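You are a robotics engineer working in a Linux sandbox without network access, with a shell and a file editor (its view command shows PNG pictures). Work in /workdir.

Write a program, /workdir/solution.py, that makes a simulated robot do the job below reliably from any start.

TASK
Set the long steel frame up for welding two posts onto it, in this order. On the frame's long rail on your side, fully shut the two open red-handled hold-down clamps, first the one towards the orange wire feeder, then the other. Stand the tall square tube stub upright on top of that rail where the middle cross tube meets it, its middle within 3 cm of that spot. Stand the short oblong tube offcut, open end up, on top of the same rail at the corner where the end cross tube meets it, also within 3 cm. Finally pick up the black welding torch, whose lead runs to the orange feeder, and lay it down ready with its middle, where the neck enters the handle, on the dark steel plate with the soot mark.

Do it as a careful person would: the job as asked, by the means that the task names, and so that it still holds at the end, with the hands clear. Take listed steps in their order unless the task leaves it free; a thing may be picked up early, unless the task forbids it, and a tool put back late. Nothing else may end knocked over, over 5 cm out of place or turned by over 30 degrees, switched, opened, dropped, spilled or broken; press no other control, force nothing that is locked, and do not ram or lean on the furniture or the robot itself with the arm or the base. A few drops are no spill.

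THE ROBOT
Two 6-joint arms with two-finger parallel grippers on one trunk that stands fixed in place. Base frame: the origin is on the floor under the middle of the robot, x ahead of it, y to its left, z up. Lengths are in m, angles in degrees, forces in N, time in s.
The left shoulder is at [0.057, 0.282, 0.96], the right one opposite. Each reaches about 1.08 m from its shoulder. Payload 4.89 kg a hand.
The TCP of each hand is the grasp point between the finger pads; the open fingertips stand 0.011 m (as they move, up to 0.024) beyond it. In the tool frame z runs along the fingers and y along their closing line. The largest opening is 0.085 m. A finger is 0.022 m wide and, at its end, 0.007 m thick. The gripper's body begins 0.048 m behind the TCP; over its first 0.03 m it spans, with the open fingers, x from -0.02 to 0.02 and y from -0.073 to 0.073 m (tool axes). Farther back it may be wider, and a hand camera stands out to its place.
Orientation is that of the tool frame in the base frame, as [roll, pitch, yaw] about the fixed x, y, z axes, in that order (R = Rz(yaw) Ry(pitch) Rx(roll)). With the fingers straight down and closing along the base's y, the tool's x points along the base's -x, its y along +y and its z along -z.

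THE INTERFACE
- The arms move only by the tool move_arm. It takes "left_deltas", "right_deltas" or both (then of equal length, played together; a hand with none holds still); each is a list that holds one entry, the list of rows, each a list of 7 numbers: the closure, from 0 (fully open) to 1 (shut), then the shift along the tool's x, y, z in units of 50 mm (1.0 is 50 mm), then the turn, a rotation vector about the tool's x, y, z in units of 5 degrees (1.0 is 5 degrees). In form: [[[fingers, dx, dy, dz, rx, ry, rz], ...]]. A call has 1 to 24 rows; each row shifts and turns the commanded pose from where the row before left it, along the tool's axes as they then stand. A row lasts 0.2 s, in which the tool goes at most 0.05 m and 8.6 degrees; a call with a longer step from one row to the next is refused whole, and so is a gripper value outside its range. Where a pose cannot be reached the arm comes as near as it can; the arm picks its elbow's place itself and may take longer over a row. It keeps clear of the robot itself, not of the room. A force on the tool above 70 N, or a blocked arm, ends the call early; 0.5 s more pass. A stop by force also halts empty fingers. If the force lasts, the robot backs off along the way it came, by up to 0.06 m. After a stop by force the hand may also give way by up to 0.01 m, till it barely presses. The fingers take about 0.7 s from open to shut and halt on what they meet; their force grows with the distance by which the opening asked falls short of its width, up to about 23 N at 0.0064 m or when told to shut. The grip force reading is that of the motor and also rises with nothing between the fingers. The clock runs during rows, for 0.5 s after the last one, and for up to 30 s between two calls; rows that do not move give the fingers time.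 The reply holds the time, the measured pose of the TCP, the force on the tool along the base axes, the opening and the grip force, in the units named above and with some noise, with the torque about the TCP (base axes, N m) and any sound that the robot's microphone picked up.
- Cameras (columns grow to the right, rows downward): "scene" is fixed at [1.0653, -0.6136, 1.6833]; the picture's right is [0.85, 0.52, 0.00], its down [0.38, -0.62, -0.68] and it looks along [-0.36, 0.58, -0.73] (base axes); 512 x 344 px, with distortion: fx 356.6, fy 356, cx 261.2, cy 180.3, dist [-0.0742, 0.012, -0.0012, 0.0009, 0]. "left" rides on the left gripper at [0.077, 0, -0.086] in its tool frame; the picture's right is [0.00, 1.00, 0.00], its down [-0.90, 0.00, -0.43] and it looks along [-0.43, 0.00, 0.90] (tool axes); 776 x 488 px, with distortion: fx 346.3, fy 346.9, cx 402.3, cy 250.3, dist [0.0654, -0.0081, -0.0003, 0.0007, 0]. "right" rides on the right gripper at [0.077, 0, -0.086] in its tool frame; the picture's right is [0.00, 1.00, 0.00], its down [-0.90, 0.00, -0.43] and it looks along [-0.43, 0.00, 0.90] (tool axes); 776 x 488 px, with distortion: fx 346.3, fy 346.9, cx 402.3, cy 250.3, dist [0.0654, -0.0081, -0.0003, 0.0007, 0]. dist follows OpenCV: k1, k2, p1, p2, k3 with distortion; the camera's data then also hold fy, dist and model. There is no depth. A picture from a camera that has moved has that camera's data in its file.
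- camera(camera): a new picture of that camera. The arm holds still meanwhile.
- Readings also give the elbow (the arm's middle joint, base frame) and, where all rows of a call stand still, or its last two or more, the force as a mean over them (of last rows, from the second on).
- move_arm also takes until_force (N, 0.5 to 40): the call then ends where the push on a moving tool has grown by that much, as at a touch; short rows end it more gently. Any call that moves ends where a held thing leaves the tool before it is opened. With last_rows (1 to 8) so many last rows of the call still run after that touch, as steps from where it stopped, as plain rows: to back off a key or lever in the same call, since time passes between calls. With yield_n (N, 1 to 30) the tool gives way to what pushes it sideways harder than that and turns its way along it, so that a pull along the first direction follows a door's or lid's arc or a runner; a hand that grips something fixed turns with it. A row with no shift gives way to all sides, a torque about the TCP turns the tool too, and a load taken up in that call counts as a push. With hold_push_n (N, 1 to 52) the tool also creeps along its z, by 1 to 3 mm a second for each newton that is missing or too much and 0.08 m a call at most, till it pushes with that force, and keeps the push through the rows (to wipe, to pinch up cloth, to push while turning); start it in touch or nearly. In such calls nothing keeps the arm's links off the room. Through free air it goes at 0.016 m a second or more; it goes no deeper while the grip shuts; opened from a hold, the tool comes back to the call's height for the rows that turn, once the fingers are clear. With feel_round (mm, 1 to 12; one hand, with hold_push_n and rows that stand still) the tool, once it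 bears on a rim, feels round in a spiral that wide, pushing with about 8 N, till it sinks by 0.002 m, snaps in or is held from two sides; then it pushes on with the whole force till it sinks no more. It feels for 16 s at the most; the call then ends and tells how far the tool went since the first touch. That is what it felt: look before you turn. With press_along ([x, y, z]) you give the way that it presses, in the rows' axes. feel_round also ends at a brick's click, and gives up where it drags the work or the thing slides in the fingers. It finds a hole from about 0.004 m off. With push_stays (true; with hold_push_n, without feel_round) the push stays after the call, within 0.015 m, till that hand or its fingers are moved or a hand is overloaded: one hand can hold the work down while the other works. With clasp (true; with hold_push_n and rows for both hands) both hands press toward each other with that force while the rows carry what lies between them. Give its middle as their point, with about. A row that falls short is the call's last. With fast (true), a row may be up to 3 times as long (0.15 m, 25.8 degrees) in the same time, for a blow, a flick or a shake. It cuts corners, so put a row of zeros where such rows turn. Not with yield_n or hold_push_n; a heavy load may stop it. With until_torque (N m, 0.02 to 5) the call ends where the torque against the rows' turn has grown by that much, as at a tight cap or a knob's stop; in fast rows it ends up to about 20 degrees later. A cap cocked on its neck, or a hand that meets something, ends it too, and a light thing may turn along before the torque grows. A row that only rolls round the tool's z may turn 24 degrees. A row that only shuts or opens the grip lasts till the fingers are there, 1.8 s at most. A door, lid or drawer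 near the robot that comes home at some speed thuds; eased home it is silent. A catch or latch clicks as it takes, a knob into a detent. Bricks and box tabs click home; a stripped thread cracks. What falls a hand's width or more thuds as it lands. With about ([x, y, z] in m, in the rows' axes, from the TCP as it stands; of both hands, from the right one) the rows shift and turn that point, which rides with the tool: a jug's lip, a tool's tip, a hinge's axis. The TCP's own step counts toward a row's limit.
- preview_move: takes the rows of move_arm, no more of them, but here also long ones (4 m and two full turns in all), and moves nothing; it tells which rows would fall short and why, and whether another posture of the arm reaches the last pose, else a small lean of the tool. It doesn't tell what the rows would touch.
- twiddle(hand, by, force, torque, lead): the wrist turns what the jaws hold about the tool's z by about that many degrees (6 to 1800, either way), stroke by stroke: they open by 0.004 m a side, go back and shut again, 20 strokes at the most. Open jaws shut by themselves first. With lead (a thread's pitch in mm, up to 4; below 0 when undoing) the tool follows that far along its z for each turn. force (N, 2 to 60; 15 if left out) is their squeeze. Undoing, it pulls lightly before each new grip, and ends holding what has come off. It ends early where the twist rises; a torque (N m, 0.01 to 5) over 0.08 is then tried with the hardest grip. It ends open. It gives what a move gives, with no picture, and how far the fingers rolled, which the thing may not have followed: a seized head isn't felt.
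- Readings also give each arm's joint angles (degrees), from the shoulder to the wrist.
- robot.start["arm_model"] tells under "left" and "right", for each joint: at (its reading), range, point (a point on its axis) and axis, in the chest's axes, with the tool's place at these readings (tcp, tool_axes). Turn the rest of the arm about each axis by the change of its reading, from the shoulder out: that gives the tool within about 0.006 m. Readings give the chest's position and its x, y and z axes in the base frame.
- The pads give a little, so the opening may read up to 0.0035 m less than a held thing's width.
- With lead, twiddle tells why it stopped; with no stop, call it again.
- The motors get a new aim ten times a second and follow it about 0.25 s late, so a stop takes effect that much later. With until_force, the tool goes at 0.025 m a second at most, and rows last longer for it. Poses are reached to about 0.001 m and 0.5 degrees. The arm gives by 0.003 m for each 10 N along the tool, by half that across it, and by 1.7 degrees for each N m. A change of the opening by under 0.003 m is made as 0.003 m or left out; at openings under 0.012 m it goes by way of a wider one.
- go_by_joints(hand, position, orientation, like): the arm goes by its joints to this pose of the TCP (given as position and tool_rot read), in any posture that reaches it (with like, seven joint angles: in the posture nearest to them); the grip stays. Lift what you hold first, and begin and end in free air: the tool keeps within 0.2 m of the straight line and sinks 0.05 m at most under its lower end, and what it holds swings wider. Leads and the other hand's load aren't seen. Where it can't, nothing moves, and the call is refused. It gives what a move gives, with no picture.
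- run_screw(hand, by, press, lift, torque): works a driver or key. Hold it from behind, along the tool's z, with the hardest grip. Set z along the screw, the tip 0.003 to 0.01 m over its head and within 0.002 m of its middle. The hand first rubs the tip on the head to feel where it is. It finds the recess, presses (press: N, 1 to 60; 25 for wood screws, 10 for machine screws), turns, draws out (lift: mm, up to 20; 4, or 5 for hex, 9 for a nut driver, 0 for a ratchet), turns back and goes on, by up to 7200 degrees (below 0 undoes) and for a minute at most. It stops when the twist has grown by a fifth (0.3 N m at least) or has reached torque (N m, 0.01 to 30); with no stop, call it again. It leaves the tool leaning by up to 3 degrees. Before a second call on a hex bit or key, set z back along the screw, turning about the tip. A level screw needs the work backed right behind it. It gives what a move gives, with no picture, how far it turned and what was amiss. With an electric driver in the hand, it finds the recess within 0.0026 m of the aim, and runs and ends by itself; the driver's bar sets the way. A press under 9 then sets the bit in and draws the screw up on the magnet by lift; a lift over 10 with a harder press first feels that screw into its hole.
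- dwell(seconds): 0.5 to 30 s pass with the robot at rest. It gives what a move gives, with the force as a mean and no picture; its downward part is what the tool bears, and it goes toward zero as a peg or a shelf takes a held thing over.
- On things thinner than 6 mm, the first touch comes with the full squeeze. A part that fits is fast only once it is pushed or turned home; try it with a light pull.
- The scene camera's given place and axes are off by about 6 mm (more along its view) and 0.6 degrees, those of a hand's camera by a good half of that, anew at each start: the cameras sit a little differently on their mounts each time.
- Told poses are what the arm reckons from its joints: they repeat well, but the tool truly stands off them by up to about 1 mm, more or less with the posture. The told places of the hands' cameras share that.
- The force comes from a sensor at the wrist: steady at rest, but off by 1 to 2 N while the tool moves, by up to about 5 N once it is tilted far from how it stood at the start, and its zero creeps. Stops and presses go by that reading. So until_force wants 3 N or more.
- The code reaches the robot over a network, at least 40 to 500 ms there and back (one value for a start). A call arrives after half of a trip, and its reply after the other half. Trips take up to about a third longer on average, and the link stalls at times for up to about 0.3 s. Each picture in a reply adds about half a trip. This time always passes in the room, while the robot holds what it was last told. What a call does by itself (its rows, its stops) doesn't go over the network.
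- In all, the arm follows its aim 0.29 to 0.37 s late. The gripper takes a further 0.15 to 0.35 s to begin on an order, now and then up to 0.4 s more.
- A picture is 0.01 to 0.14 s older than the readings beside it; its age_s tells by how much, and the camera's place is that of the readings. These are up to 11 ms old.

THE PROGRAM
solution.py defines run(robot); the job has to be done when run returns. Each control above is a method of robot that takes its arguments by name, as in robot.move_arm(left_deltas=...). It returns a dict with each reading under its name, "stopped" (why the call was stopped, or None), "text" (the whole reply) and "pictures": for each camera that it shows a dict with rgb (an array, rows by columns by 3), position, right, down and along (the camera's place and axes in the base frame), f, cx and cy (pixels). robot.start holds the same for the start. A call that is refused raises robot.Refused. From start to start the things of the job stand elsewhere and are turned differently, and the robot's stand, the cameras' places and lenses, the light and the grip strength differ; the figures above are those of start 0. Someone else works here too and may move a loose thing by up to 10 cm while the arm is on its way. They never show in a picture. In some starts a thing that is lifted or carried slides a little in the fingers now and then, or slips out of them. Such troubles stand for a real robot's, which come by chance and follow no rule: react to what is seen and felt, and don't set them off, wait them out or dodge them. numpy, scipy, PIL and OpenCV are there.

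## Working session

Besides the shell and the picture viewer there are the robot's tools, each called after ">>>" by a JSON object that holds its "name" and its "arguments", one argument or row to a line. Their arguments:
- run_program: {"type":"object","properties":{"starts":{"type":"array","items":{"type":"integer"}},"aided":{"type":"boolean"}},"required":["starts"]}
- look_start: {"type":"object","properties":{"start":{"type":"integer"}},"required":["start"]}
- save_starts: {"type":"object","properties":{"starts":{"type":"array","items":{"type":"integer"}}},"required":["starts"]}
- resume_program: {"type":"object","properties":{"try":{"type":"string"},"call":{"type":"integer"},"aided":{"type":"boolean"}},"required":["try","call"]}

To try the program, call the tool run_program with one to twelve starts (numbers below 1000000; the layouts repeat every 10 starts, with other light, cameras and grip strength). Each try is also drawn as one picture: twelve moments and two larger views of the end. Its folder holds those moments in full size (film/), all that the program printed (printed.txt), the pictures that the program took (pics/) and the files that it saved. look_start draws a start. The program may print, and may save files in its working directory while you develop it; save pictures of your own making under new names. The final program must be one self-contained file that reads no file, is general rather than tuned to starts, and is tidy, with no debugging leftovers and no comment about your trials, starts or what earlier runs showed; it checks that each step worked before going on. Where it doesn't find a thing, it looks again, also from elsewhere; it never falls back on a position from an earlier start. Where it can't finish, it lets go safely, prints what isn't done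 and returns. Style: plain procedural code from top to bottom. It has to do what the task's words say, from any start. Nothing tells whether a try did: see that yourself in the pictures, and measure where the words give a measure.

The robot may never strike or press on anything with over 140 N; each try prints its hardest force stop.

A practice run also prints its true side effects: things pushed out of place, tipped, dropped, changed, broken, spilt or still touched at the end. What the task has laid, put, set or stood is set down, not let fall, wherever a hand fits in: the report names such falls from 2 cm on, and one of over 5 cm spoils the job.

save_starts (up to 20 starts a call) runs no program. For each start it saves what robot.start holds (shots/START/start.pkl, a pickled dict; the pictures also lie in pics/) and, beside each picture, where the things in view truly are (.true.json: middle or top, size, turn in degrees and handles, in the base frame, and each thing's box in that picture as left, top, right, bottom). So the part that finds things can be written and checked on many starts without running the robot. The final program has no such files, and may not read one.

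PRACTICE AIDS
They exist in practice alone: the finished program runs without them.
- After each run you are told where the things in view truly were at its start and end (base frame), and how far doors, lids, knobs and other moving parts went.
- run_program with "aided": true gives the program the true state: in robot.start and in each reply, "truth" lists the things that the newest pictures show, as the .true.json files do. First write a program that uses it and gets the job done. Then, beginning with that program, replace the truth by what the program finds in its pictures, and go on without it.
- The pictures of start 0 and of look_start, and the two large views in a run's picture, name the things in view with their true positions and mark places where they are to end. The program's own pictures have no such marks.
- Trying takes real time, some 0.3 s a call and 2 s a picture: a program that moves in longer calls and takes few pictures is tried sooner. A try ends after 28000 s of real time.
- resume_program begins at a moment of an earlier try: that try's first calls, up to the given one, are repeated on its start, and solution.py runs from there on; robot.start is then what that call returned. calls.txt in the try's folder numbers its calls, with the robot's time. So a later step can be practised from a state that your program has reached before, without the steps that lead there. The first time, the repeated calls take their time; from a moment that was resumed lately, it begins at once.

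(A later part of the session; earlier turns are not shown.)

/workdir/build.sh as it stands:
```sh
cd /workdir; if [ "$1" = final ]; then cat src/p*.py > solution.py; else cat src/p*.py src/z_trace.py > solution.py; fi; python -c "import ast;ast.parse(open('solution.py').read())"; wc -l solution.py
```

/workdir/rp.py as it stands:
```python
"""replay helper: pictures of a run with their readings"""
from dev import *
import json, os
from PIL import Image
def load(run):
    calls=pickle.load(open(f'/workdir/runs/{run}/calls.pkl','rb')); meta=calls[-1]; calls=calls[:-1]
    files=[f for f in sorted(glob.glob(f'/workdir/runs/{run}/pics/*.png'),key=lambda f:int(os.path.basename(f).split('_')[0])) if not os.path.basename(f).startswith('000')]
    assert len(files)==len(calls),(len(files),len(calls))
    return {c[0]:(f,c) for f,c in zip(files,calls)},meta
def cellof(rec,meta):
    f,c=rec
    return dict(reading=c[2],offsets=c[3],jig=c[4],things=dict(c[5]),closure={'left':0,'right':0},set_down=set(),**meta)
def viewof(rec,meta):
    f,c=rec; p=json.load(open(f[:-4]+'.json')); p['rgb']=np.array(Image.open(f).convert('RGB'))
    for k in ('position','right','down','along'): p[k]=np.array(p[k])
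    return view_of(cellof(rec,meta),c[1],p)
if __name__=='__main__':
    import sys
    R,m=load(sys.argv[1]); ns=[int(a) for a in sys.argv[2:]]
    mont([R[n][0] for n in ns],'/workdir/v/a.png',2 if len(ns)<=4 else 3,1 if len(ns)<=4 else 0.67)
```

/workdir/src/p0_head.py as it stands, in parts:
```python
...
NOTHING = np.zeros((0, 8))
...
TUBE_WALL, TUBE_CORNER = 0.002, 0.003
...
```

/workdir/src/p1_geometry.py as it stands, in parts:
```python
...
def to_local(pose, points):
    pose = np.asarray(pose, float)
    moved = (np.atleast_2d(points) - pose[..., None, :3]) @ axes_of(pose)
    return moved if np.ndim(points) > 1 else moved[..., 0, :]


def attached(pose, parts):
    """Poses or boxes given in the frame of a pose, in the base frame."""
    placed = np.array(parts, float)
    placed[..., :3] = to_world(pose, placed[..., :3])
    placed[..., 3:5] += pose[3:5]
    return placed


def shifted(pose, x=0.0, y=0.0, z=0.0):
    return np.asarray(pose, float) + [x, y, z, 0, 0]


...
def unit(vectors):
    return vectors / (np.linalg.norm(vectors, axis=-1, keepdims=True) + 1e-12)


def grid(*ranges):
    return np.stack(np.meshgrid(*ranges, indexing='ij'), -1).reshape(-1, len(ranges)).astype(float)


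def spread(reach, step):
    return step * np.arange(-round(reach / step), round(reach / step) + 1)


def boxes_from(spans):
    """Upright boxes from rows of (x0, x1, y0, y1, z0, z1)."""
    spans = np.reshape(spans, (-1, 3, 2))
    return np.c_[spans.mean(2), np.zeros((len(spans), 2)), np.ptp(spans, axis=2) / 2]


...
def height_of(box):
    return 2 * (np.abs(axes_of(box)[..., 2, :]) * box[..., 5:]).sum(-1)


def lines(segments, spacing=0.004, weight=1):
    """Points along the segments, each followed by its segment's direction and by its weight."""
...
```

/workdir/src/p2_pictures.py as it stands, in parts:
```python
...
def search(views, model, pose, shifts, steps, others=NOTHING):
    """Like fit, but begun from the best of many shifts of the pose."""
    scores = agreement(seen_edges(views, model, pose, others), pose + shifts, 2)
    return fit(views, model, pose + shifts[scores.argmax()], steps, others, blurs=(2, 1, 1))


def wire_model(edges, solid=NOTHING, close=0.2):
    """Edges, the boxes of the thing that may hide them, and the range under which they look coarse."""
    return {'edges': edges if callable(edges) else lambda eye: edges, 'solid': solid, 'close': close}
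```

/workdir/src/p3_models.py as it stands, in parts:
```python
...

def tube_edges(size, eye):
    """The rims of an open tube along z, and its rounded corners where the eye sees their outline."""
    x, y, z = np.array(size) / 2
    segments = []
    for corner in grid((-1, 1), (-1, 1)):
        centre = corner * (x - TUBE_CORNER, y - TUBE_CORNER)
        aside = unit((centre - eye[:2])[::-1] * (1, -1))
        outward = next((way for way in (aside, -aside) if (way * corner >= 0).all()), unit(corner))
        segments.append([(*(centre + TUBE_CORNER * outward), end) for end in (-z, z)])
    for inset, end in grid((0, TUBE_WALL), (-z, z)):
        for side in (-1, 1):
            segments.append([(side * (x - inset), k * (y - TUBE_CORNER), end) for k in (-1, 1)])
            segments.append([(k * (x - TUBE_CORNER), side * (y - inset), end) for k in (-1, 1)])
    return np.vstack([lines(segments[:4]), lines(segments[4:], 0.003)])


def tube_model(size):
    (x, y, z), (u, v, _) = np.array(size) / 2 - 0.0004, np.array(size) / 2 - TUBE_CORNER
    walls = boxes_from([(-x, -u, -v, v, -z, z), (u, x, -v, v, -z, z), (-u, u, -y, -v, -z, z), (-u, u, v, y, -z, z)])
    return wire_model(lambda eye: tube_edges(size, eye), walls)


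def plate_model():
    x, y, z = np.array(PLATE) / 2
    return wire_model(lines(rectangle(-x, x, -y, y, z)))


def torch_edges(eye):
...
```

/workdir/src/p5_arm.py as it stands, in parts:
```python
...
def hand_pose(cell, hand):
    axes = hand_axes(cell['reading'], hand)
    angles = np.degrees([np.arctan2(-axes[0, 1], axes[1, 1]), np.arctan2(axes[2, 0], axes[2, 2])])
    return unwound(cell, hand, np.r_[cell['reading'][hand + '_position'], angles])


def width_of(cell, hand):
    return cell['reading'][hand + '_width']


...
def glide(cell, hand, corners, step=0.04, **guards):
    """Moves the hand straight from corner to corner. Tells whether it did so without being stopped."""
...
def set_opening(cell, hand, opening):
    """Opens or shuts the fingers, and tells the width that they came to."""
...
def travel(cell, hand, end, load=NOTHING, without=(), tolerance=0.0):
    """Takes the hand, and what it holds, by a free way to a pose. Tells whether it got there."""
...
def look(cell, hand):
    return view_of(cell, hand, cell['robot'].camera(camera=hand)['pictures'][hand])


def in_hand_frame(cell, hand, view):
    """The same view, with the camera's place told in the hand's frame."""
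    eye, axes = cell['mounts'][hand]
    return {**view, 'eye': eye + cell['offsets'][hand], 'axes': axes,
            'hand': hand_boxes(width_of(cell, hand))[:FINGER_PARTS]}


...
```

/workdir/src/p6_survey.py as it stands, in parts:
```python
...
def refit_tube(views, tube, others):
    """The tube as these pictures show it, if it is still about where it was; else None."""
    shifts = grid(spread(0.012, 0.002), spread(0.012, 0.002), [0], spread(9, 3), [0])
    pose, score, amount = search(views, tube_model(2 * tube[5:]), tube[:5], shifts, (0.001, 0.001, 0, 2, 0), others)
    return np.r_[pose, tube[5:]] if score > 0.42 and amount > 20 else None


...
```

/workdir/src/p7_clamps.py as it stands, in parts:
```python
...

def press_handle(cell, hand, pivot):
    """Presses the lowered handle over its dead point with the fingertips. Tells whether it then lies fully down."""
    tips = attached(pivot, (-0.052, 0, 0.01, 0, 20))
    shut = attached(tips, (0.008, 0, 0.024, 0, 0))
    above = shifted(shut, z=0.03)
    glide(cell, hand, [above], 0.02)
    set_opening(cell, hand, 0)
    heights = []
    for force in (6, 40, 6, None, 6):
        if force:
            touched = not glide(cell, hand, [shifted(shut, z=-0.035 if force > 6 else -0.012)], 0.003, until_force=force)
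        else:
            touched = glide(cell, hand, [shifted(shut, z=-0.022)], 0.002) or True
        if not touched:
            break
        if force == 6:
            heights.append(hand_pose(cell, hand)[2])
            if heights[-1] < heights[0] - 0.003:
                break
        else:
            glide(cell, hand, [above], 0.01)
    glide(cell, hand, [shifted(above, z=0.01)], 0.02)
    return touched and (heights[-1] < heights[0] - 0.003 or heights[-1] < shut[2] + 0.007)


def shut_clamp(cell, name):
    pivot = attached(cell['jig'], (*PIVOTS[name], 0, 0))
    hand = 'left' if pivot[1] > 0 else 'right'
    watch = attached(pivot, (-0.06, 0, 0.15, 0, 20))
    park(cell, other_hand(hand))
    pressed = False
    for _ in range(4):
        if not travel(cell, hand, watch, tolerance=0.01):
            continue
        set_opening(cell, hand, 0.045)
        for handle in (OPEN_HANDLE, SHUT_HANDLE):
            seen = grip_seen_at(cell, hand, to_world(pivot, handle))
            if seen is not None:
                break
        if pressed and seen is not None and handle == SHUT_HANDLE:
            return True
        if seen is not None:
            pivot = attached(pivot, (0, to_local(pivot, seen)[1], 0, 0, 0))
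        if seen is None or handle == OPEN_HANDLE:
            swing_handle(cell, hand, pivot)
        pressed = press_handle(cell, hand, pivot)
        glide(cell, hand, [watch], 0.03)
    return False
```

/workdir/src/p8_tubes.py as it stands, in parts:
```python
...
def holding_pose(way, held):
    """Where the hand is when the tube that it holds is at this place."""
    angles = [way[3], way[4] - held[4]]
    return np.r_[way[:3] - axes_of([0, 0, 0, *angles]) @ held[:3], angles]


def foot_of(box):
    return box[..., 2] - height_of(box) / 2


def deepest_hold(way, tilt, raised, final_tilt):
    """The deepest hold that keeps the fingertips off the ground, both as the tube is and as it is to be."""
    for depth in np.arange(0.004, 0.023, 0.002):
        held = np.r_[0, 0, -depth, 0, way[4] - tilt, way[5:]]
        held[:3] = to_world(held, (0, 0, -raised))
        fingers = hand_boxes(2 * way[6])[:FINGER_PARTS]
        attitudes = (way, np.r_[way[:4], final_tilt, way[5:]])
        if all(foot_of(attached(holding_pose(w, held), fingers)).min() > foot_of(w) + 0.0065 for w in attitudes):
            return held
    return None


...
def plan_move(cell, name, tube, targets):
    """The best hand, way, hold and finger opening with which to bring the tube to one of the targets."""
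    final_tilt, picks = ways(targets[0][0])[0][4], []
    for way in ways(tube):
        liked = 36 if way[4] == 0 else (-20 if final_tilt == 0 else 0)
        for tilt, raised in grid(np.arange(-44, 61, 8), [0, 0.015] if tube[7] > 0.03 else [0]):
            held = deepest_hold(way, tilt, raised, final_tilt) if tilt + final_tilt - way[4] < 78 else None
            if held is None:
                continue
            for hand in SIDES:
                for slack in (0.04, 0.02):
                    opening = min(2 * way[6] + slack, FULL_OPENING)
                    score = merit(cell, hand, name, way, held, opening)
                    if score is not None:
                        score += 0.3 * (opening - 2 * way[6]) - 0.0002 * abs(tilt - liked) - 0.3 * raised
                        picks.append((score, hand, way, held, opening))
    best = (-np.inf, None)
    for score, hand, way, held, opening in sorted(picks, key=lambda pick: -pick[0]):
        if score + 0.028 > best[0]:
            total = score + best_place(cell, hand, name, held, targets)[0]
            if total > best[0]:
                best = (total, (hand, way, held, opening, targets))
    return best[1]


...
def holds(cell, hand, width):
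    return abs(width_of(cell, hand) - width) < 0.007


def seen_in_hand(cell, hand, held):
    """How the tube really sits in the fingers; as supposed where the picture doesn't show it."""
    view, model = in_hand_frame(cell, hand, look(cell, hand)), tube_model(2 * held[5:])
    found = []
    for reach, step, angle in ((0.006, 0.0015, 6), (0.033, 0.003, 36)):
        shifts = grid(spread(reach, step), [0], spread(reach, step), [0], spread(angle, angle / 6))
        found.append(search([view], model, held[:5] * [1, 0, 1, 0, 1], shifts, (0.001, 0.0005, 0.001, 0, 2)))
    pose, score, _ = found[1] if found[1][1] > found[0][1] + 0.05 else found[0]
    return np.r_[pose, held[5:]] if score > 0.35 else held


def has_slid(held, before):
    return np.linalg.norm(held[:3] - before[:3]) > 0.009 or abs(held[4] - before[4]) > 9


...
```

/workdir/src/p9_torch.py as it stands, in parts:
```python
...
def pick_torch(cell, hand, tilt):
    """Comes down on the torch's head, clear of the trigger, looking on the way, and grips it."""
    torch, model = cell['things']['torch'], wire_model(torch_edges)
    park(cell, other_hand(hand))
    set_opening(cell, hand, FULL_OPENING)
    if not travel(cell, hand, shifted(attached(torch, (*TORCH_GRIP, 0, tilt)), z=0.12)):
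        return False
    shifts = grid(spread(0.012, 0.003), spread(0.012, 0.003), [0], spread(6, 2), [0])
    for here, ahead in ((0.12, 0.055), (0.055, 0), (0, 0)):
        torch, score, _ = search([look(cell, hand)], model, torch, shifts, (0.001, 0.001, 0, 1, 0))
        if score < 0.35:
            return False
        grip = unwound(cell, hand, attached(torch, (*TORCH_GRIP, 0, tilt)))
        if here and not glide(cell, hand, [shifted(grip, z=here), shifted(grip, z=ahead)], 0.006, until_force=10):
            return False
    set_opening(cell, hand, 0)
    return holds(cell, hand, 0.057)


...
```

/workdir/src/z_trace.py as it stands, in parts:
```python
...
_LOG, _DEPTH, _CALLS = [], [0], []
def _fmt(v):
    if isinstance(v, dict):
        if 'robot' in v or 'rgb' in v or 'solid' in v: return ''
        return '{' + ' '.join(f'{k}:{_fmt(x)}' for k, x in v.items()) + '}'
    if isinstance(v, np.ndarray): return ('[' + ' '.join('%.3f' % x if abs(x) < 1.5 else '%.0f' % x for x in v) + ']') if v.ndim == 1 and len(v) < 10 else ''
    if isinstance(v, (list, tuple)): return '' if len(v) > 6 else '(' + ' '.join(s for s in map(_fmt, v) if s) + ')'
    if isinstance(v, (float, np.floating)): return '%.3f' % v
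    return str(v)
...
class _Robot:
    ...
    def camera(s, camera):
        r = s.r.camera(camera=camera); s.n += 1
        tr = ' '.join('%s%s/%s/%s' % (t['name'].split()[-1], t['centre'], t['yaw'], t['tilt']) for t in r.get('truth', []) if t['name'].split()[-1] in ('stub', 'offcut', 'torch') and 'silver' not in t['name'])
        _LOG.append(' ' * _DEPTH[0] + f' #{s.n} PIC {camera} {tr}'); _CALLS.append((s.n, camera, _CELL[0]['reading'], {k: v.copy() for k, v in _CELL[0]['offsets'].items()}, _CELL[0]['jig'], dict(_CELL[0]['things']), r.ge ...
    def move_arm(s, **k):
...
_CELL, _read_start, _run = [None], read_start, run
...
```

```bash
cd /workdir && python - <<'E'
s=open('src/p3_models.py').read()
a=s.index('def tube_edges'); b=s.index('def plate_model')
s=s[:a]+'''def tube_edges(size, eye):
    """The rims of an open tube along z, and the outline of its rounded corners as seen from the eye.

    Close up the corners show highlights, so lines just outside the outline count against a match."""
    x, y, z = np.array(size) / 2
    outline, outside, rims = [], [], {0: [], TUBE_WALL: []}
    for corner in grid((-1, 1), (-1, 1)):
        centre = corner * (x - TUBE_CORNER, y - TUBE_CORNER)
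        aside = unit((centre - eye[:2])[::-1] * (1, -1))
        outward = next((way for way in (aside, -aside) if (way * corner >= 0).all()), unit(corner))
        outline.append([(*(centre + TUBE_CORNER * outward), end) for end in (-z, z)])
        outside.append([(*(centre + 1.5 * TUBE_CORNER * outward), end) for end in (-z, z)])
    for inset, end, side in grid(list(rims), (-z, z), (-1, 1)):
        rims[inset].append([(side * (x - inset), k * (y - TUBE_CORNER), end) for k in (-1, 1)])
        rims[inset].append([(k * (x - TUBE_CORNER), side * (y - inset), end) for k in (-1, 1)])
    if np.linalg.norm(eye) < 0.17:
        return np.vstack([lines(outline), lines(outside, weight=-0.5), lines(rims[0], weight=3)])
    return np.vstack([lines(outline), lines(rims[0] + rims[TUBE_WALL], 0.003)])


def tube_model(size):
    (x, y, z), (u, v, _) = np.array(size) / 2 - 0.0004, np.array(size) / 2 - TUBE_CORNER
    walls = boxes_from([(-x, -u, -v, v, -z, z), (u, x, -v, v, -z, z), (-u, u, -y, -v, -z, z), (-u, u, v, y, -z, z)])
    return wire_model(lambda eye: tube_edges(size, eye), walls, close=0)


'''+s[b:]
open('src/p3_models.py','w').write(s)
E
cat > t_fit3.py <<'E'
from rp import *
R,m=load('009_start30')
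def true(rec,name):
    for t in rec[1][6]:
        if t['name'].endswith(name): return t
mod=tube_model((.03,.03,.08))
for ns,way,off in (((71,73,75),[0.654,-0.448,0.799,-4,0],-90),((146,148,150),[0.654,-0.448,0.799,-4,0],-90),((179,181,183),[0.788,0.124,0.772,211,-90],270)):
  vs=[];way=np.array(way)
  for n in ns:
    v=viewof(R[n],m); t=true(R[n],'stub'); c=cellof(R[n],m); vs.append(v)
    shifts = grid(spread(0.012, 0.0015), spread(0.012, 0.0015), spread(.004,.002), spread(9, 3), [0])
    for vv in ([v],vs):
        p,s,a=search(vv,mod,way,shifts,(.001,.001,.001,2,0)); print(n,p-np.r_[t['centre'],t['yaw']+off,0],'%.2f %.0f'%(s,a),end='  ')
    print()
E
time python t_fit3.py; cat t_tube.py | head -40
```

```text
71 [ 0.0075 -0.0015 -0.0012  0.5     0.    ] 0.91 86  71 [ 0.0075 -0.0015 -0.0012  0.5     0.    ] 0.91 86  
73 [0.0015 0.     0.0002 2.5    0.    ] 0.88 100  73 [ 0.0018 -0.0005  0.0002  1.      0.    ] 0.88 183  
75 [0.0012 0.     0.0002 1.5    0.    ] 0.94 52  75 [0.0015 0.     0.0002 2.5    0.    ] 0.87 238  
146 [ 0.007  -0.0008 -0.0012  0.5     0.    ] 0.90 86  146 [ 0.007  -0.0008 -0.0012  0.5     0.    ] 0.90 86  
148 [0.002  0.0005 0.     2.     0.    ] 0.89 98  148 [0.0023 0.0005 0.     3.     0.    ] 0.87 186  
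150 [0.0018 0.0005 0.0002 0.5    0.    ] 0.94 52  150 [0.0022 0.0005 0.     2.     0.    ] 0.88 236  
179 [  0.0005  -0.001   -0.0007   0.     -90.    ] 0.88 65  179 [  0.0005  -0.001   -0.0007   0.     -90.    ] 0.88 65  
181 [  0.0002  -0.001   -0.0012   0.5    -90.    ] 0.78 79  181 [  0.0002  -0.0008  -0.001    0.5    -90.    ] 0.82 144  
183 [  0.      -0.001   -0.0013   0.     -90.    ] 0.86 77  183 [  0.0003  -0.001   -0.001    0.5    -90.    ] 0.82 221  
from dev import *
import time,sys
N={'stub':'square tube stub','offcut':'tube offcut'}
for s in map(int,sys.argv[1:]):
    D=data(s)
    j=find_jig([dview(s,d) for d in D[:4]]); oth=attached(j,jig_boxes()[1:])
    for tag in('up','down0','down1'):
        E=[d for d in D if d['tag']==tag]; T={}
        if not E: continue
        for d in E: T.update(d['truth'])
        V=[dview(s,d) for d in E]
        t=time.time(); F=find_tubes(V,j,(-0.3,0.03,-0.7,0.55),oth); F.sort(key=lambda f:-f[0]); t=time.time()-t
        keep=[]
        for f in F:
            if all(np.linalg.norm(f[2][:2]-k[2][:2])>0.03 for k in keep): keep.append(f)
        o=[]
        for f in keep[:4]:
            tr=T.get(N[f[1]]); e=(f[2][:3]-tr['centre'])*1000
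            alt=max([g[0] for g in F if np.linalg.norm(f[2][:2]-g[2][:2])<0.03 and (g[1]!=f[1] or g[2][4]!=f[2][4] or g[2][5]!=f[2][5])],default=0)
            ok=np.linalg.norm(e)<8 and (abs(f[2][4]-90)<1)==(45<tr['tilt']<135)
            o.append('%s%s %.2f/%.2f n%d %s'%(f[1][0],'L' if f[2][4] else 'U',f[0],alt,f[3],e.round().astype(int).tolist() if ok else 'X'))
        print(s,tag,'%.0fs'%t,' | '.join(o),flush=True)
real	0m13.987s
user	0m12.907s
sys	0m1.405s
```

```bash
cd /workdir && python - <<'E'
def sub(f,a,b,n=1):
    s=open(f).read(); assert a in s,(f,a); open(f,'w').write(s.replace(a,b,n))
sub('src/p3_models.py','< 0.17:','< 0.21:')
sub('src/p6_survey.py','''    shifts = grid(spread(0.012, 0.002), spread(0.012, 0.002), [0], spread(9, 3), [0])
    pose, score, amount = search(views, tube_model(2 * tube[5:]), tube[:5], shifts, (0.001, 0.001, 0, 2, 0), others)''',
'''    shifts = grid(spread(0.012, 0.0015), spread(0.012, 0.0015), spread(0.004, 0.002), spread(9, 3), [0])
    pose, score, amount = search(views, tube_model(2 * tube[5:]), tube[:5], shifts, (0.001, 0.001, 0.001, 2, 0), others)''')
sub('src/p8_tubes.py','''    """The deepest hold that keeps the fingertips off the ground, both as the tube is and as it is to be."""''',
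'''    """The deepest hold with the tube clear of the knuckles and the fingertips off the ground, now and at the end."""''')
sub('src/p8_tubes.py','''        if all(foot_of(attached(holding_pose(w, held), fingers)).min() > foot_of(w) + 0.0065 for w in attitudes):
            return held''','''        lowest = min(foot_of(attached(holding_pose(w, held), fingers)).min() - foot_of(w) for w in attitudes)
        if lowest > 0.006 and held[2] + height_of(held) / 2 < 0.027:
            return held''')
sub('src/p8_tubes.py','''- 0.0002 * abs(tilt - liked) - 0.3 * raised
''','''- 0.0002 * abs(tilt - liked)
                        score -= 0.3 * abs(raised - (0.015 if way[4] == 0 and tube[7] > 0.03 else 0))
''')
sub('src/p8_tubes.py',"< 0.007\n","< 0.0045\n")
s=open('src/p8_tubes.py').read()
a=s.index('def seen_in_hand'); b=s.index('def has_slid')
s=s[:a]+'''def seen_in_hand(cell, hand, held):
    """How the tube really sits in the fingers; as supposed where the picture doesn't show it."""
    view, model = {**in_hand_frame(cell, hand, look(cell, hand)), 'hand': NOTHING}, tube_model(2 * held[5:])
    found = []
    for reach, step, angle in ((0.005, 0.001, 6), (0.034, 0.002, 39)):
        shifts = grid(spread(reach, step), [0], spread(reach, step), [0], spread(angle, 3))
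        found.append(search([view], model, held[:5] * [1, 0, 1, 0, 1], shifts, (0.001, 0.0005, 0.001, 0, 2)))
    pose, score, _ = found[1] if found[1][1] > found[0][1] + 0.08 else found[0]
    return np.r_[pose, held[5:]] if score > 0.35 else held


'''+s[b:]
open('src/p8_tubes.py','w').write(s)
sub('src/p9_torch.py',"    return holds(cell, hand, 0.057)","    return 0.048 < width_of(cell, hand) < 0.066")
s=open('src/p7_clamps.py').read()
a=s.index('def press_handle'); b=s.index('def shut_clamp')
s=s[:a]+'''def touch_down(cell, hand, lowest, force):
    """Lowers the hand till it presses with this force. Returns its height then, or None if it met nothing."""
    return None if glide(cell, hand, [lowest], 0.003, until_force=force) else hand_pose(cell, hand)[2]


def press_handle(cell, hand, pivot):
    """Presses the lowered handle over its dead point with the fingertips. Tells whether it then lies fully down."""
    shut = attached(pivot, (-0.052, 0, 0.01, 0, 20))
    shut = attached(shut, (0.008, 0, 0.024, 0, 0))
    above, below = shifted(shut, z=0.03), shifted(shut, z=-0.012)
    glide(cell, hand, [above], 0.02)
    set_opening(cell, hand, 0)
    before = after = touch_down(cell, hand, below, 6)
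    for harder in (False, True):
        if after is None or after < before - 0.003:
            break
        if harder:
            glide(cell, hand, [shifted(shut, z=-0.022)], 0.002)
        else:
            touch_down(cell, hand, shifted(shut, z=-0.035), 40)
        glide(cell, hand, [above], 0.01)
        after = touch_down(cell, hand, below, 6)
    glide(cell, hand, [shifted(above, z=0.01)], 0.02)
    return after is not None and after < max(before - 0.003, shut[2] + 0.007)


'''+s[b:]
open('src/p7_clamps.py','w').write(s)
# tracer: true in-hand pose
sub('src/z_trace.py',"""        _LOG.append(' ' * _DEPTH[0] + f' #{s.n} PIC {camera} {tr}');""","""        hp = hand_pose(_CELL[0], camera)
        near = [t for t in r.get('truth', []) if t['name'].split()[-1] in ('stub', 'offcut', 'torch') and np.linalg.norm(hp[:3] - t['centre']) < 0.17]
        tr = ' '.join('%s%s/%s/%s in hand %s' % (t['name'].split()[-1], t['centre'], t['yaw'], t['tilt'], _fmt(np.r_[to_local(hp, np.array(t['centre'])), hp[3:]])) for t in near)
        _LOG.append(' ' * _DEPTH[0] + f' #{s.n} PIC {camera} {tr}');""")
E
cat > lg.sh <<'E'
# usage: lg.sh dir [from to]  compact log
grep -v "^ *route\|^ *park\|travel.*True\|PIC [a-z]* *$" runs/$1/log.txt | grep -v " mv . .*\]  *z[0-9.]* F\[[^]]*\] w[0-9.]* *\(uf10\)\? *$" | sed 's/changed by as much as was asked; the commanded pose is now the measured one//; s/the commanded pose is now the measured one//; s/the commanded pose now lies on the row.s line, as far along as the tool got//; s/ 0.015 0.015 0.040//g; s/ 0.000/ 0/g; s/ -0.000/ 0/g; s/0\.\([0-9]\)/.\1/g' | cut -c1-${W:-200} | sed -n "${2:-1},${3:-400}p"
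E
python t_plan.py 2>&1 | tail -32 | cut -c1-220; sh build.sh
```

```text
       [ 0.4288, -0.0012, -0.9034]]))} {'left': array([0.06  , 0.4198, 0.9598]), 'right': array([ 0.0596, -0.4202,  0.9598])}
0
0 stub right [ 0.65 -0.44  0.82 -5.   36.  ] w0.03 op0.070 [-0.009  0.    -0.016] [ 0. 36.] lack -0.004 -0.032 [(0.65, 0.88), (0.7, 0.88), (0.7, 0.88), (0.7, 1.03), (0.89, 1.03)] 2s 0s
0 offcut left [  0.65  -0.13   0.79 -45.    36.  ] w0.03 op0.070 [ 0.     0.    -0.018] [ 0. 36.] lack -0.006 -0.042 [(0.65, 0.88), (0.7, 0.88), (0.7, 0.88), (0.7, 1.01), (0.88, 1.01)] 2s 2s
   torch left 10 [  0.7027  -0.0105   0.764  -88.       0.    ] plate [   0.716    0.01     0.762 -115.   ] depth 0.021 1s
1 stub right [  0.62  -0.6    0.82 -72.    36.  ] w0.03 op0.070 [-0.009  0.    -0.016] [ 0. 36.] lack -0.006 -0.032 [(0.67, 0.86), (0.67, 0.86), (0.67, 1.03), (0.89, 1.03)] 2s 0s
1 offcut left [  0.74  -0.13   0.79 -15.    36.  ] w0.06 op0.085 [ 0.     0.    -0.012] [ 0. 36.] lack -0.006 -0.047 [(0.74, 0.88), (0.7, 0.88), (0.7, 0.88), (0.7, 1.0), (0.89, 1.0)] 2s 2s
   torch left 10 [  0.7267  -0.0015   0.764  -88.       0.    ] plate [  0.74    0.019   0.762 -60.   ] depth 0.023 1s
2 stub right [  0.84  -0.65   0.82 -41.    44.  ] w0.03 op0.070 [-0.01   0.    -0.015] [-0. 44.] lack -0.004 -0.032 [(0.84, 0.88), (0.8, 0.88), (0.8, 0.88), (0.8, 1.03), (0.99, 1.03)] 2s 1s
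2 offcut left [  0.81  -0.24   0.79 -19.    44.  ] w0.03 op0.070 [ 0.     0.    -0.018] [ 0. 44.] lack -0.006 -0.041 [(0.81, 0.88), (0.8, 0.88), (0.8, 0.88), (0.8, 1.01), (0.98, 1.01)] 1s 2s
   torch left 10 [  0.7627  -0.0375   0.764  -88.       0.    ] plate [  0.776  -0.017   0.762 161.   ] depth 0.021 0s
3 stub right [  0.75  -0.17   0.82 -71.    36.  ] w0.03 op0.070 [-0.009  0.    -0.016] [ 0. 36.] lack -0.010 -0.032 [(0.78, 0.86), (0.78, 0.86), (0.78, 1.03), (0.94, 1.03)] 4s 0s
3 offcut left [ 0.72 -0.24  0.79 -3.   36.  ] w0.03 op0.070 [ 0.     0.    -0.018] [-0. 36.] lack -0.006 -0.042 [(0.72, 0.88), (0.75, 0.88), (0.75, 0.88), (0.75, 1.01), (0.93, 1.01)] 1s 2s
   torch left 10 [  0.7367  -0.0585   0.764  -88.       0.    ] plate [  0.75   -0.038   0.762 -66.   ] depth 0.025 1s
4 stub right [ 0.79 -0.47  0.82 28.   36.  ] w0.03 op0.070 [-0.009  0.    -0.016] [-0. 36.] lack -0.004 -0.032 [(0.79, 0.88), (0.75, 0.88), (0.75, 0.88), (0.75, 1.03), (0.94, 1.03)] 2s 0s
4 offcut left [ 0.75 -0.16  0.79 32.   36.  ] w0.03 op0.070 [ 0.     0.    -0.018] [ 0. 36.] lack -0.006 -0.042 [(0.75, 0.88), (0.75, 0.88), (0.75, 0.88), (0.75, 1.01), (0.93, 1.01)] 2s 2s
   torch left 10 [  0.7707  -0.0185   0.764  -88.       0.    ] plate [  0.784   0.002   0.762 177.   ] depth 0.021 0s
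5 stub right [ 0.83 -0.29  0.82 19.   52.  ] w0.03 op0.070 [-0.012  0.    -0.013] [ 0. 52.] lack -0.008 -0.033 [(0.83, 0.86), (0.83, 0.86), (0.83, 1.03), (0.99, 1.03)] 3s 0s
5 offcut left [  0.75  -0.16   0.79 -41.    36.  ] w0.03 op0.070 [ 0.     0.    -0.018] [-0. 36.] lack -0.006 -0.042 [(0.75, 0.88), (0.8, 0.88), (0.8, 0.88), (0.8, 1.01), (0.98, 1.01)] 1s 2s
   torch left 10 [  0.8017   0.0105   0.764  -88.       0.    ] plate [   0.815    0.031    0.762 -177.   ] depth 0.020 0s
6 stub right [  0.61  -0.45   0.82 -32.    36.  ] w0.03 op0.070 [-0.009  0.    -0.016] [-0. 36.] lack -0.004 -0.032 [(0.61, 0.88), (0.7, 0.88), (0.7, 0.88), (0.7, 1.03), (0.89, 1.03)] 2s 0s
6 offcut left [ 0.73 -0.15  0.79 -9.   36.  ] w0.03 op0.070 [ 0.     0.    -0.018] [-0. 36.] lack -0.006 -0.042 [(0.73, 0.88), (0.7, 0.88), (0.7, 0.88), (0.7, 1.01), (0.88, 1.01)] 2s 2s
   torch left 10 [  0.7317  -0.0525   0.764  -88.       0.    ] plate [   0.745   -0.032    0.762 -115.   ] depth 0.021 1s
7 stub right [ 0.69 -0.48  0.82 -8.   36.  ] w0.03 op0.070 [-0.009  0.    -0.016] [ 0. 36.] lack -0.005 -0.032 [(0.69, 0.88), (0.7, 0.88), (0.7, 0.88), (0.7, 1.03), (0.89, 1.03)] 2s 1s
7 offcut left [  0.65  -0.18   0.79 -64.    36.  ] w0.03 op0.070 [ 0.     0.    -0.018] [ 0. 36.] lack -0.005 -0.042 [(0.65, 0.88), (0.7, 0.88), (0.7, 0.88), (0.7, 1.01), (0.88, 1.01)] 2s 2s
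   torch left 10 [  0.737   -0.1739   0.764  -96.       0.    ] plate [  0.758  -0.156   0.762 -99.   ] depth 0.025 1s
8 stub right [ 0.82 -0.36  0.82  7.   52.  ] w0.03 op0.070 [-0.012  0.    -0.013] [ 0. 52.] lack -0.004 -0.033 [(0.82, 0.88), (0.83, 0.88), (0.83, 0.88), (0.83, 1.03), (0.99, 1.03)] 2s 0s
8 offcut left [  0.83  -0.14   0.79 -63.    36.  ] w0.06 op0.085 [ 0.     0.    -0.012] [ 0. 36.] lack -0.003 -0.047 [(0.83, 0.88), (0.8, 0.88), (0.8, 0.88), (0.8, 1.0), (0.99, 1.0)] 2s 2s
   torch left 10 [  0.8119   0.0515   0.764  -88.       0.    ] plate [0.825 0.077 0.762 0.   ] depth 0.020 0s
9 stub right [ 0.78 -0.34  0.82 27.   36.  ] w0.03 op0.070 [-0.009  0.    -0.016] [ 0. 36.] lack -0.009 -0.032 [(0.72, 0.86), (0.72, 0.86), (0.72, 1.03), (0.94, 1.03)] 2s 0s
9 offcut left [  0.81  -0.12   0.79 -48.    36.  ] w0.06 op0.085 [ 0.     0.    -0.012] [ 0. 36.] lack -0.006 -0.047 [(0.81, 0.88), (0.75, 0.88), (0.75, 0.88), (0.75, 1.0), (0.94, 1.0)] 2s 2s
   torch left 10 [  0.6757  -0.0225   0.764  -88.       0.    ] plate [  0.689  -0.002   0.762 -85.   ] depth 0.030 0s
1272 solution.py
```

>>> {"name": "run_program", "arguments": {
  "starts": [30,32,35,37],
  "aided": true
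}}

```text
start 30: the program ran to its end; ended at 437 s after 187 calls; force stops 1, the hardest at 70 N; side effects: none; picture: runs/010_start30/film.png
truly, at the start (base frame, m): plain rail near clamp middle [0.807, 0.197, 0.984], turned to 62.0 degrees (shut 0.0, open 62.0); plain rail far clamp middle [0.811, -0.284, 0.984], turned to 62.0 degrees (shut 0.0, open 62.0); square tube stub middle [0.653, -0.445, 0.8], turned 85.0 degrees; part-welded steel frame middle [0.999, -0.256, 0.91], turned 180.0 degrees; tube offcut middle [0.656, -0.139, 0.777], turned -135.0 degrees; black welding torch middle [0.707, 0.364, 0.773], turned 44.0 degrees; wide test plate middle [0.716, 0.01, 0.762], turned -115.0 degrees; plain rail near clamp bar middle [0.837, 0.197, 0.996], turned to 90.0 degrees (shut 0.0, open 90.0); used gas nozzle middle [0.74, 0.179, 0.774], turned 44.0 degrees
truly, at the end (base frame, m): plain rail near clamp middle [0.787, 0.197, 0.962], turned to -0.0 degrees (shut 0.0, open 62.0); plain rail far clamp middle [0.791, -0.284, 0.962], turned to -0.0 degrees (shut 0.0, open 62.0); square tube stub middle [0.897, -0.049, 0.98], turned 90.0 degrees; part-welded steel frame middle [0.999, -0.256, 0.91], turned 180.0 degrees; tube offcut middle [0.896, 0.469, 0.957], turned -90.0 degrees; black welding torch middle [0.741, 0.039, 0.772], turned 46.0 degrees; wide test plate middle [0.716, 0.01, 0.762], turned -115.0 degrees; orange wire feeder volts dial middle [0.368, 0.742, 0.94], turned to -0.0 degrees (shut -50.0, open 55.0)
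truly, parts that move: plain rail near clamp turns from 0 (shut) to 62 (open) degrees: 62 at the start, -0 to 62 on the way, -0 at the end; plain rail far clamp turns from 0 (shut) to 62 (open) degrees: 62 at the start, -0 to 62 on the way, -0 at the end; plain rail near clamp bar turns from 0 (shut) to 90 (open) degrees: 90 at the start, 0 to 90 on the way, 0 at the end; cross tube clamp bar turns from 0 (shut) to 90 (open) degrees: 0 at the start, 0 to 0 on the way, 0 at the end; plain rail far clamp bar turns from 0 (shut) to 90 (open) degrees: 90 at the start, 0 to 90 on the way, 0 at the end; cross tube clamp turns from 0 (shut) to 62 (open) degrees: -0 at the start, -0 to -0 on the way, -0 at the end; end tube clamp turns from 0 (shut) to 62 (open) degrees: -0 at the start, -0 to -0 on the way, -0 at the end; end tube clamp bar turns from 0 (shut) to 90 (open) degrees: 0 at the start, 0 to 0 on the way, 0 at the end
Not done: lay the torch

start 32: the program ran to its end; ended at 338 s after 148 calls; force stops 2, the hardest at 70 N; side effects: none; picture: runs/010_start32/film.png
truly, at the start (base frame, m): plain rail near clamp middle [0.907, 0.147, 0.984], turned to 62.0 degrees (shut 0.0, open 62.0); plain rail far clamp middle [0.911, -0.334, 0.984], turned to 62.0 degrees (shut 0.0, open 62.0); square tube stub middle [0.838, -0.648, 0.8], turned -131.0 degrees; part-welded steel frame middle [1.099, -0.306, 0.91], turned 180.0 degrees; tube offcut middle [0.822, -0.241, 0.777], turned 71.0 degrees; black welding torch middle [0.807, 0.314, 0.773], turned 44.0 degrees; wide test plate middle [0.776, -0.017, 0.762], turned 161.0 degrees; plain rail near clamp bar middle [0.937, 0.147, 0.996], turned to 90.0 degrees (shut 0.0, open 90.0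)
truly, at the end (base frame, m): plain rail near clamp middle [0.887, 0.147, 0.962], turned to -0.0 degrees (shut 0.0, open 62.0); plain rail far clamp middle [0.891, -0.334, 0.962], turned to -0.0 degrees (shut 0.0, open 62.0); square tube stub middle [0.997, -0.1, 0.98], turned -91.0 degrees; part-welded steel frame middle [1.099, -0.306, 0.91], turned 180.0 degrees; tube offcut middle [0.999, 0.417, 0.957], turned 90.0 degrees; black welding torch middle [0.803, 0.009, 0.772], turned 45.0 degrees; wide test plate middle [0.776, -0.017, 0.762], turned 161.0 degrees; orange wire feeder volts dial middle [0.468, 0.692, 0.94], turned to -0.0 degrees (shut -50.0, open 55.0); orange wire feeder trigger mode switch middle [0.468, 0.69, 0.872], turned to -35.0 degrees (shut -35.0, open 35.0)
truly, parts that move: plain rail near clamp turns from 0 (shut) to 62 (open) degrees: 62 at the start, -0 to 62 on the way, -0 at the end; plain rail far clamp turns from 0 (shut) to 62 (open) degrees: 62 at the start, -0 to 62 on the way, -0 at the end; plain rail near clamp bar turns from 0 (shut) to 90 (open) degrees: 90 at the start, 0 to 90 on the way, 0 at the end; black welding torch trigger slides from 0 (shut) to 4 (open) mm: -0 at the start, -0 to -0 on the way, -0 at the end; orange wire feeder volts dial turns from -50 (shut) to 55 (open) degrees: -0 at the start, -0 to -0 on the way, -0 at the end; orange wire feeder trigger mode switch turns from -35 (shut) to 35 (open) degrees: -35 at the start, -35 to -35 on the way, -35 at the end; plain rail far clamp bar turns from 0 (shut) to 90 (open) degrees: 90 at the start, 0 to 90 on the way, 0 at the end; end tube clamp turns from 0 (shut) to 62 (open) degrees: -0 at the start, -0 to -0 on the way, -0 at the end
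All steps are done.

start 35: the program ran to its end; ended at 385 s after 162 calls; force stops 0; side effects: none; picture: runs/010_start35/film.png
truly, at the start (base frame, m): plain rail near clamp middle [0.907, 0.197, 0.984], turned to 62.0 degrees (shut 0.0, open 62.0); plain rail far clamp middle [0.911, -0.284, 0.984], turned to 62.0 degrees (shut 0.0, open 62.0); square tube stub middle [0.832, -0.284, 0.8], turned -71.0 degrees; part-welded steel frame middle [1.099, -0.256, 0.91], turned 180.0 degrees; tube offcut middle [0.759, -0.165, 0.777], turned -131.0 degrees; black welding torch middle [0.807, 0.364, 0.773], turned 44.0 degrees; wide test plate middle [0.815, 0.031, 0.762], turned -177.0 degrees; orange wire feeder volts dial middle [0.468, 0.742, 0.94], turned to -0.0 degrees (shut -50.0, open 55.0); orange wire feeder wire speed dial middle [0.468, 0.837, 0.94], turned to -0.0 degrees (shut -50.0, open 55.0); orange wire feeder trigger mode switch middle [0.468, 0.74, 0.872], turned to -35.0 degrees (shut -35.0, open 35.0); orange wire feeder door middle [0.232, 0.898, 0.919], turned to 0.0 degrees (shut 0.0, open 100.0); new gas nozzle middle [0.55, 0.665, 0.8], turned 180.0 degrees
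truly, at the end (base frame, m): plain rail near clamp middle [0.887, 0.197, 0.962], turned to -0.0 degrees (shut 0.0, open 62.0); plain rail far clamp middle [0.891, -0.284, 0.962], turned to -0.0 degrees (shut 0.0, open 62.0); square tube stub middle [0.994, -0.048, 0.98], turned -91.0 degrees; part-welded steel frame middle [1.099, -0.256, 0.91], turned 180.0 degrees; tube offcut middle [0.995, 0.469, 0.957], turned -90.0 degrees; black welding torch middle [0.839, 0.058, 0.772], turned 46.0 degrees; wide test plate middle [0.815, 0.031, 0.762], turned -177.0 degrees; orange wire feeder volts dial middle [0.468, 0.742, 0.94], turned to -0.0 degrees (shut -50.0, open 55.0); orange wire feeder trigger mode switch middle [0.468, 0.74, 0.872], turned to -35.0 degrees (shut -35.0, open 35.0)
truly, parts that move: plain rail near clamp turns from 0 (shut) to 62 (open) degrees: 62 at the start, -0 to 62 on the way, -0 at the end; plain rail far clamp turns from 0 (shut) to 62 (open) degrees: 62 at the start, -0 to 62 on the way, -0 at the end; orange wire feeder volts dial turns from -50 (shut) to 55 (open) degrees: -0 at the start, -0 to -0 on the way, -0 at the end; orange wire feeder wire speed dial turns from -50 (shut) to 55 (open) degrees: -0 at the start, -0 to -0 on the way, -0 at the end; orange wire feeder trigger mode switch turns from -35 (shut) to 35 (open) degrees: -35 at the start, -35 to -35 on the way, -35 at the end; orange wire feeder door turns from 0 (shut) to 100 (open) degrees: 0 at the start, 0 to 0 on the way, 0 at the end; plain rail near clamp bar turns from 0 (shut) to 90 (open) degrees: 90 at the start, 0 to 90 on the way, 0 at the end; plain rail far clamp bar turns from 0 (shut) to 90 (open) degrees: 90 at the start, 0 to 90 on the way, 0 at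 the end
Not done: lay the torch

start 37: the program ran to its end; ended at 378 s after 162 calls; force stops 0; side effects: none; picture: runs/010_start37/film.png
truly, at the start (base frame, m): plain rail near clamp middle [0.807, 0.197, 0.984], turned to 62.0 degrees (shut 0.0, open 62.0); plain rail far clamp middle [0.811, -0.284, 0.984], turned to 62.0 degrees (shut 0.0, open 62.0); square tube stub middle [0.697, -0.483, 0.8], turned -98.0 degrees; part-welded steel frame middle [0.999, -0.255, 0.91], turned -180.0 degrees; tube offcut middle [0.655, -0.188, 0.777], turned -154.0 degrees; black welding torch middle [0.707, 0.364, 0.773], turned 44.0 degrees; wide test plate middle [0.758, -0.156, 0.762], turned -99.0 degrees; orange wire feeder volts dial middle [0.367, 0.742, 0.94], turned to -0.0 degrees (shut -50.0, open 55.0); orange wire feeder wire speed dial middle [0.367, 0.838, 0.94], turned to -0.0 degrees (shut -50.0, open 55.0); new gas nozzle middle [0.45, 0.665, 0.8], turned -180.0 degrees
truly, at the end (base frame, m): plain rail near clamp middle [0.787, 0.197, 0.962], turned to -0.0 degrees (shut 0.0, open 62.0); plain rail far clamp middle [0.791, -0.284, 0.962], turned to -0.0 degrees (shut 0.0, open 62.0); square tube stub middle [0.895, -0.052, 0.98], turned -90.0 degrees; part-welded steel frame middle [0.999, -0.256, 0.91], turned -180.0 degrees; tube offcut middle [0.896, 0.469, 0.957], turned -90.0 degrees; black welding torch middle [0.788, -0.135, 0.772], turned 38.0 degrees; wide test plate middle [0.758, -0.156, 0.762], turned -99.0 degrees; orange wire feeder volts dial middle [0.367, 0.742, 0.94], turned to -0.0 degrees (shut -50.0, open 55.0)
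truly, parts that move: plain rail near clamp turns from 0 (shut) to 62 (open) degrees: 62 at the start, -0 to 62 on the way, -0 at the end; plain rail far clamp turns from 0 (shut) to 62 (open) degrees: 62 at the start, -0 to 62 on the way, -0 at the end; orange wire feeder volts dial turns from -50 (shut) to 55 (open) degrees: -0 at the start, -0 to -0 on the way, -0 at the end; orange wire feeder wire speed dial turns from -50 (shut) to 55 (open) degrees: -0 at the start, -0 to -0 on the way, -0 at the end; plain rail near clamp bar turns from 0 (shut) to 90 (open) degrees: 90 at the start, 0 to 90 on the way, 0 at the end; cross tube clamp bar turns from 0 (shut) to 90 (open) degrees: 0 at the start, 0 to 0 on the way, 0 at the end; plain rail far clamp bar turns from 0 (shut) to 90 (open) degrees: 90 at the start, 0 to 90 on the way, 0 at the end; cross tube clamp turns from 0 (shut) to 62 (open) degrees: -0 at the start, -0 to -0 on the way, -0 at the end
Not done: lay the torch
```

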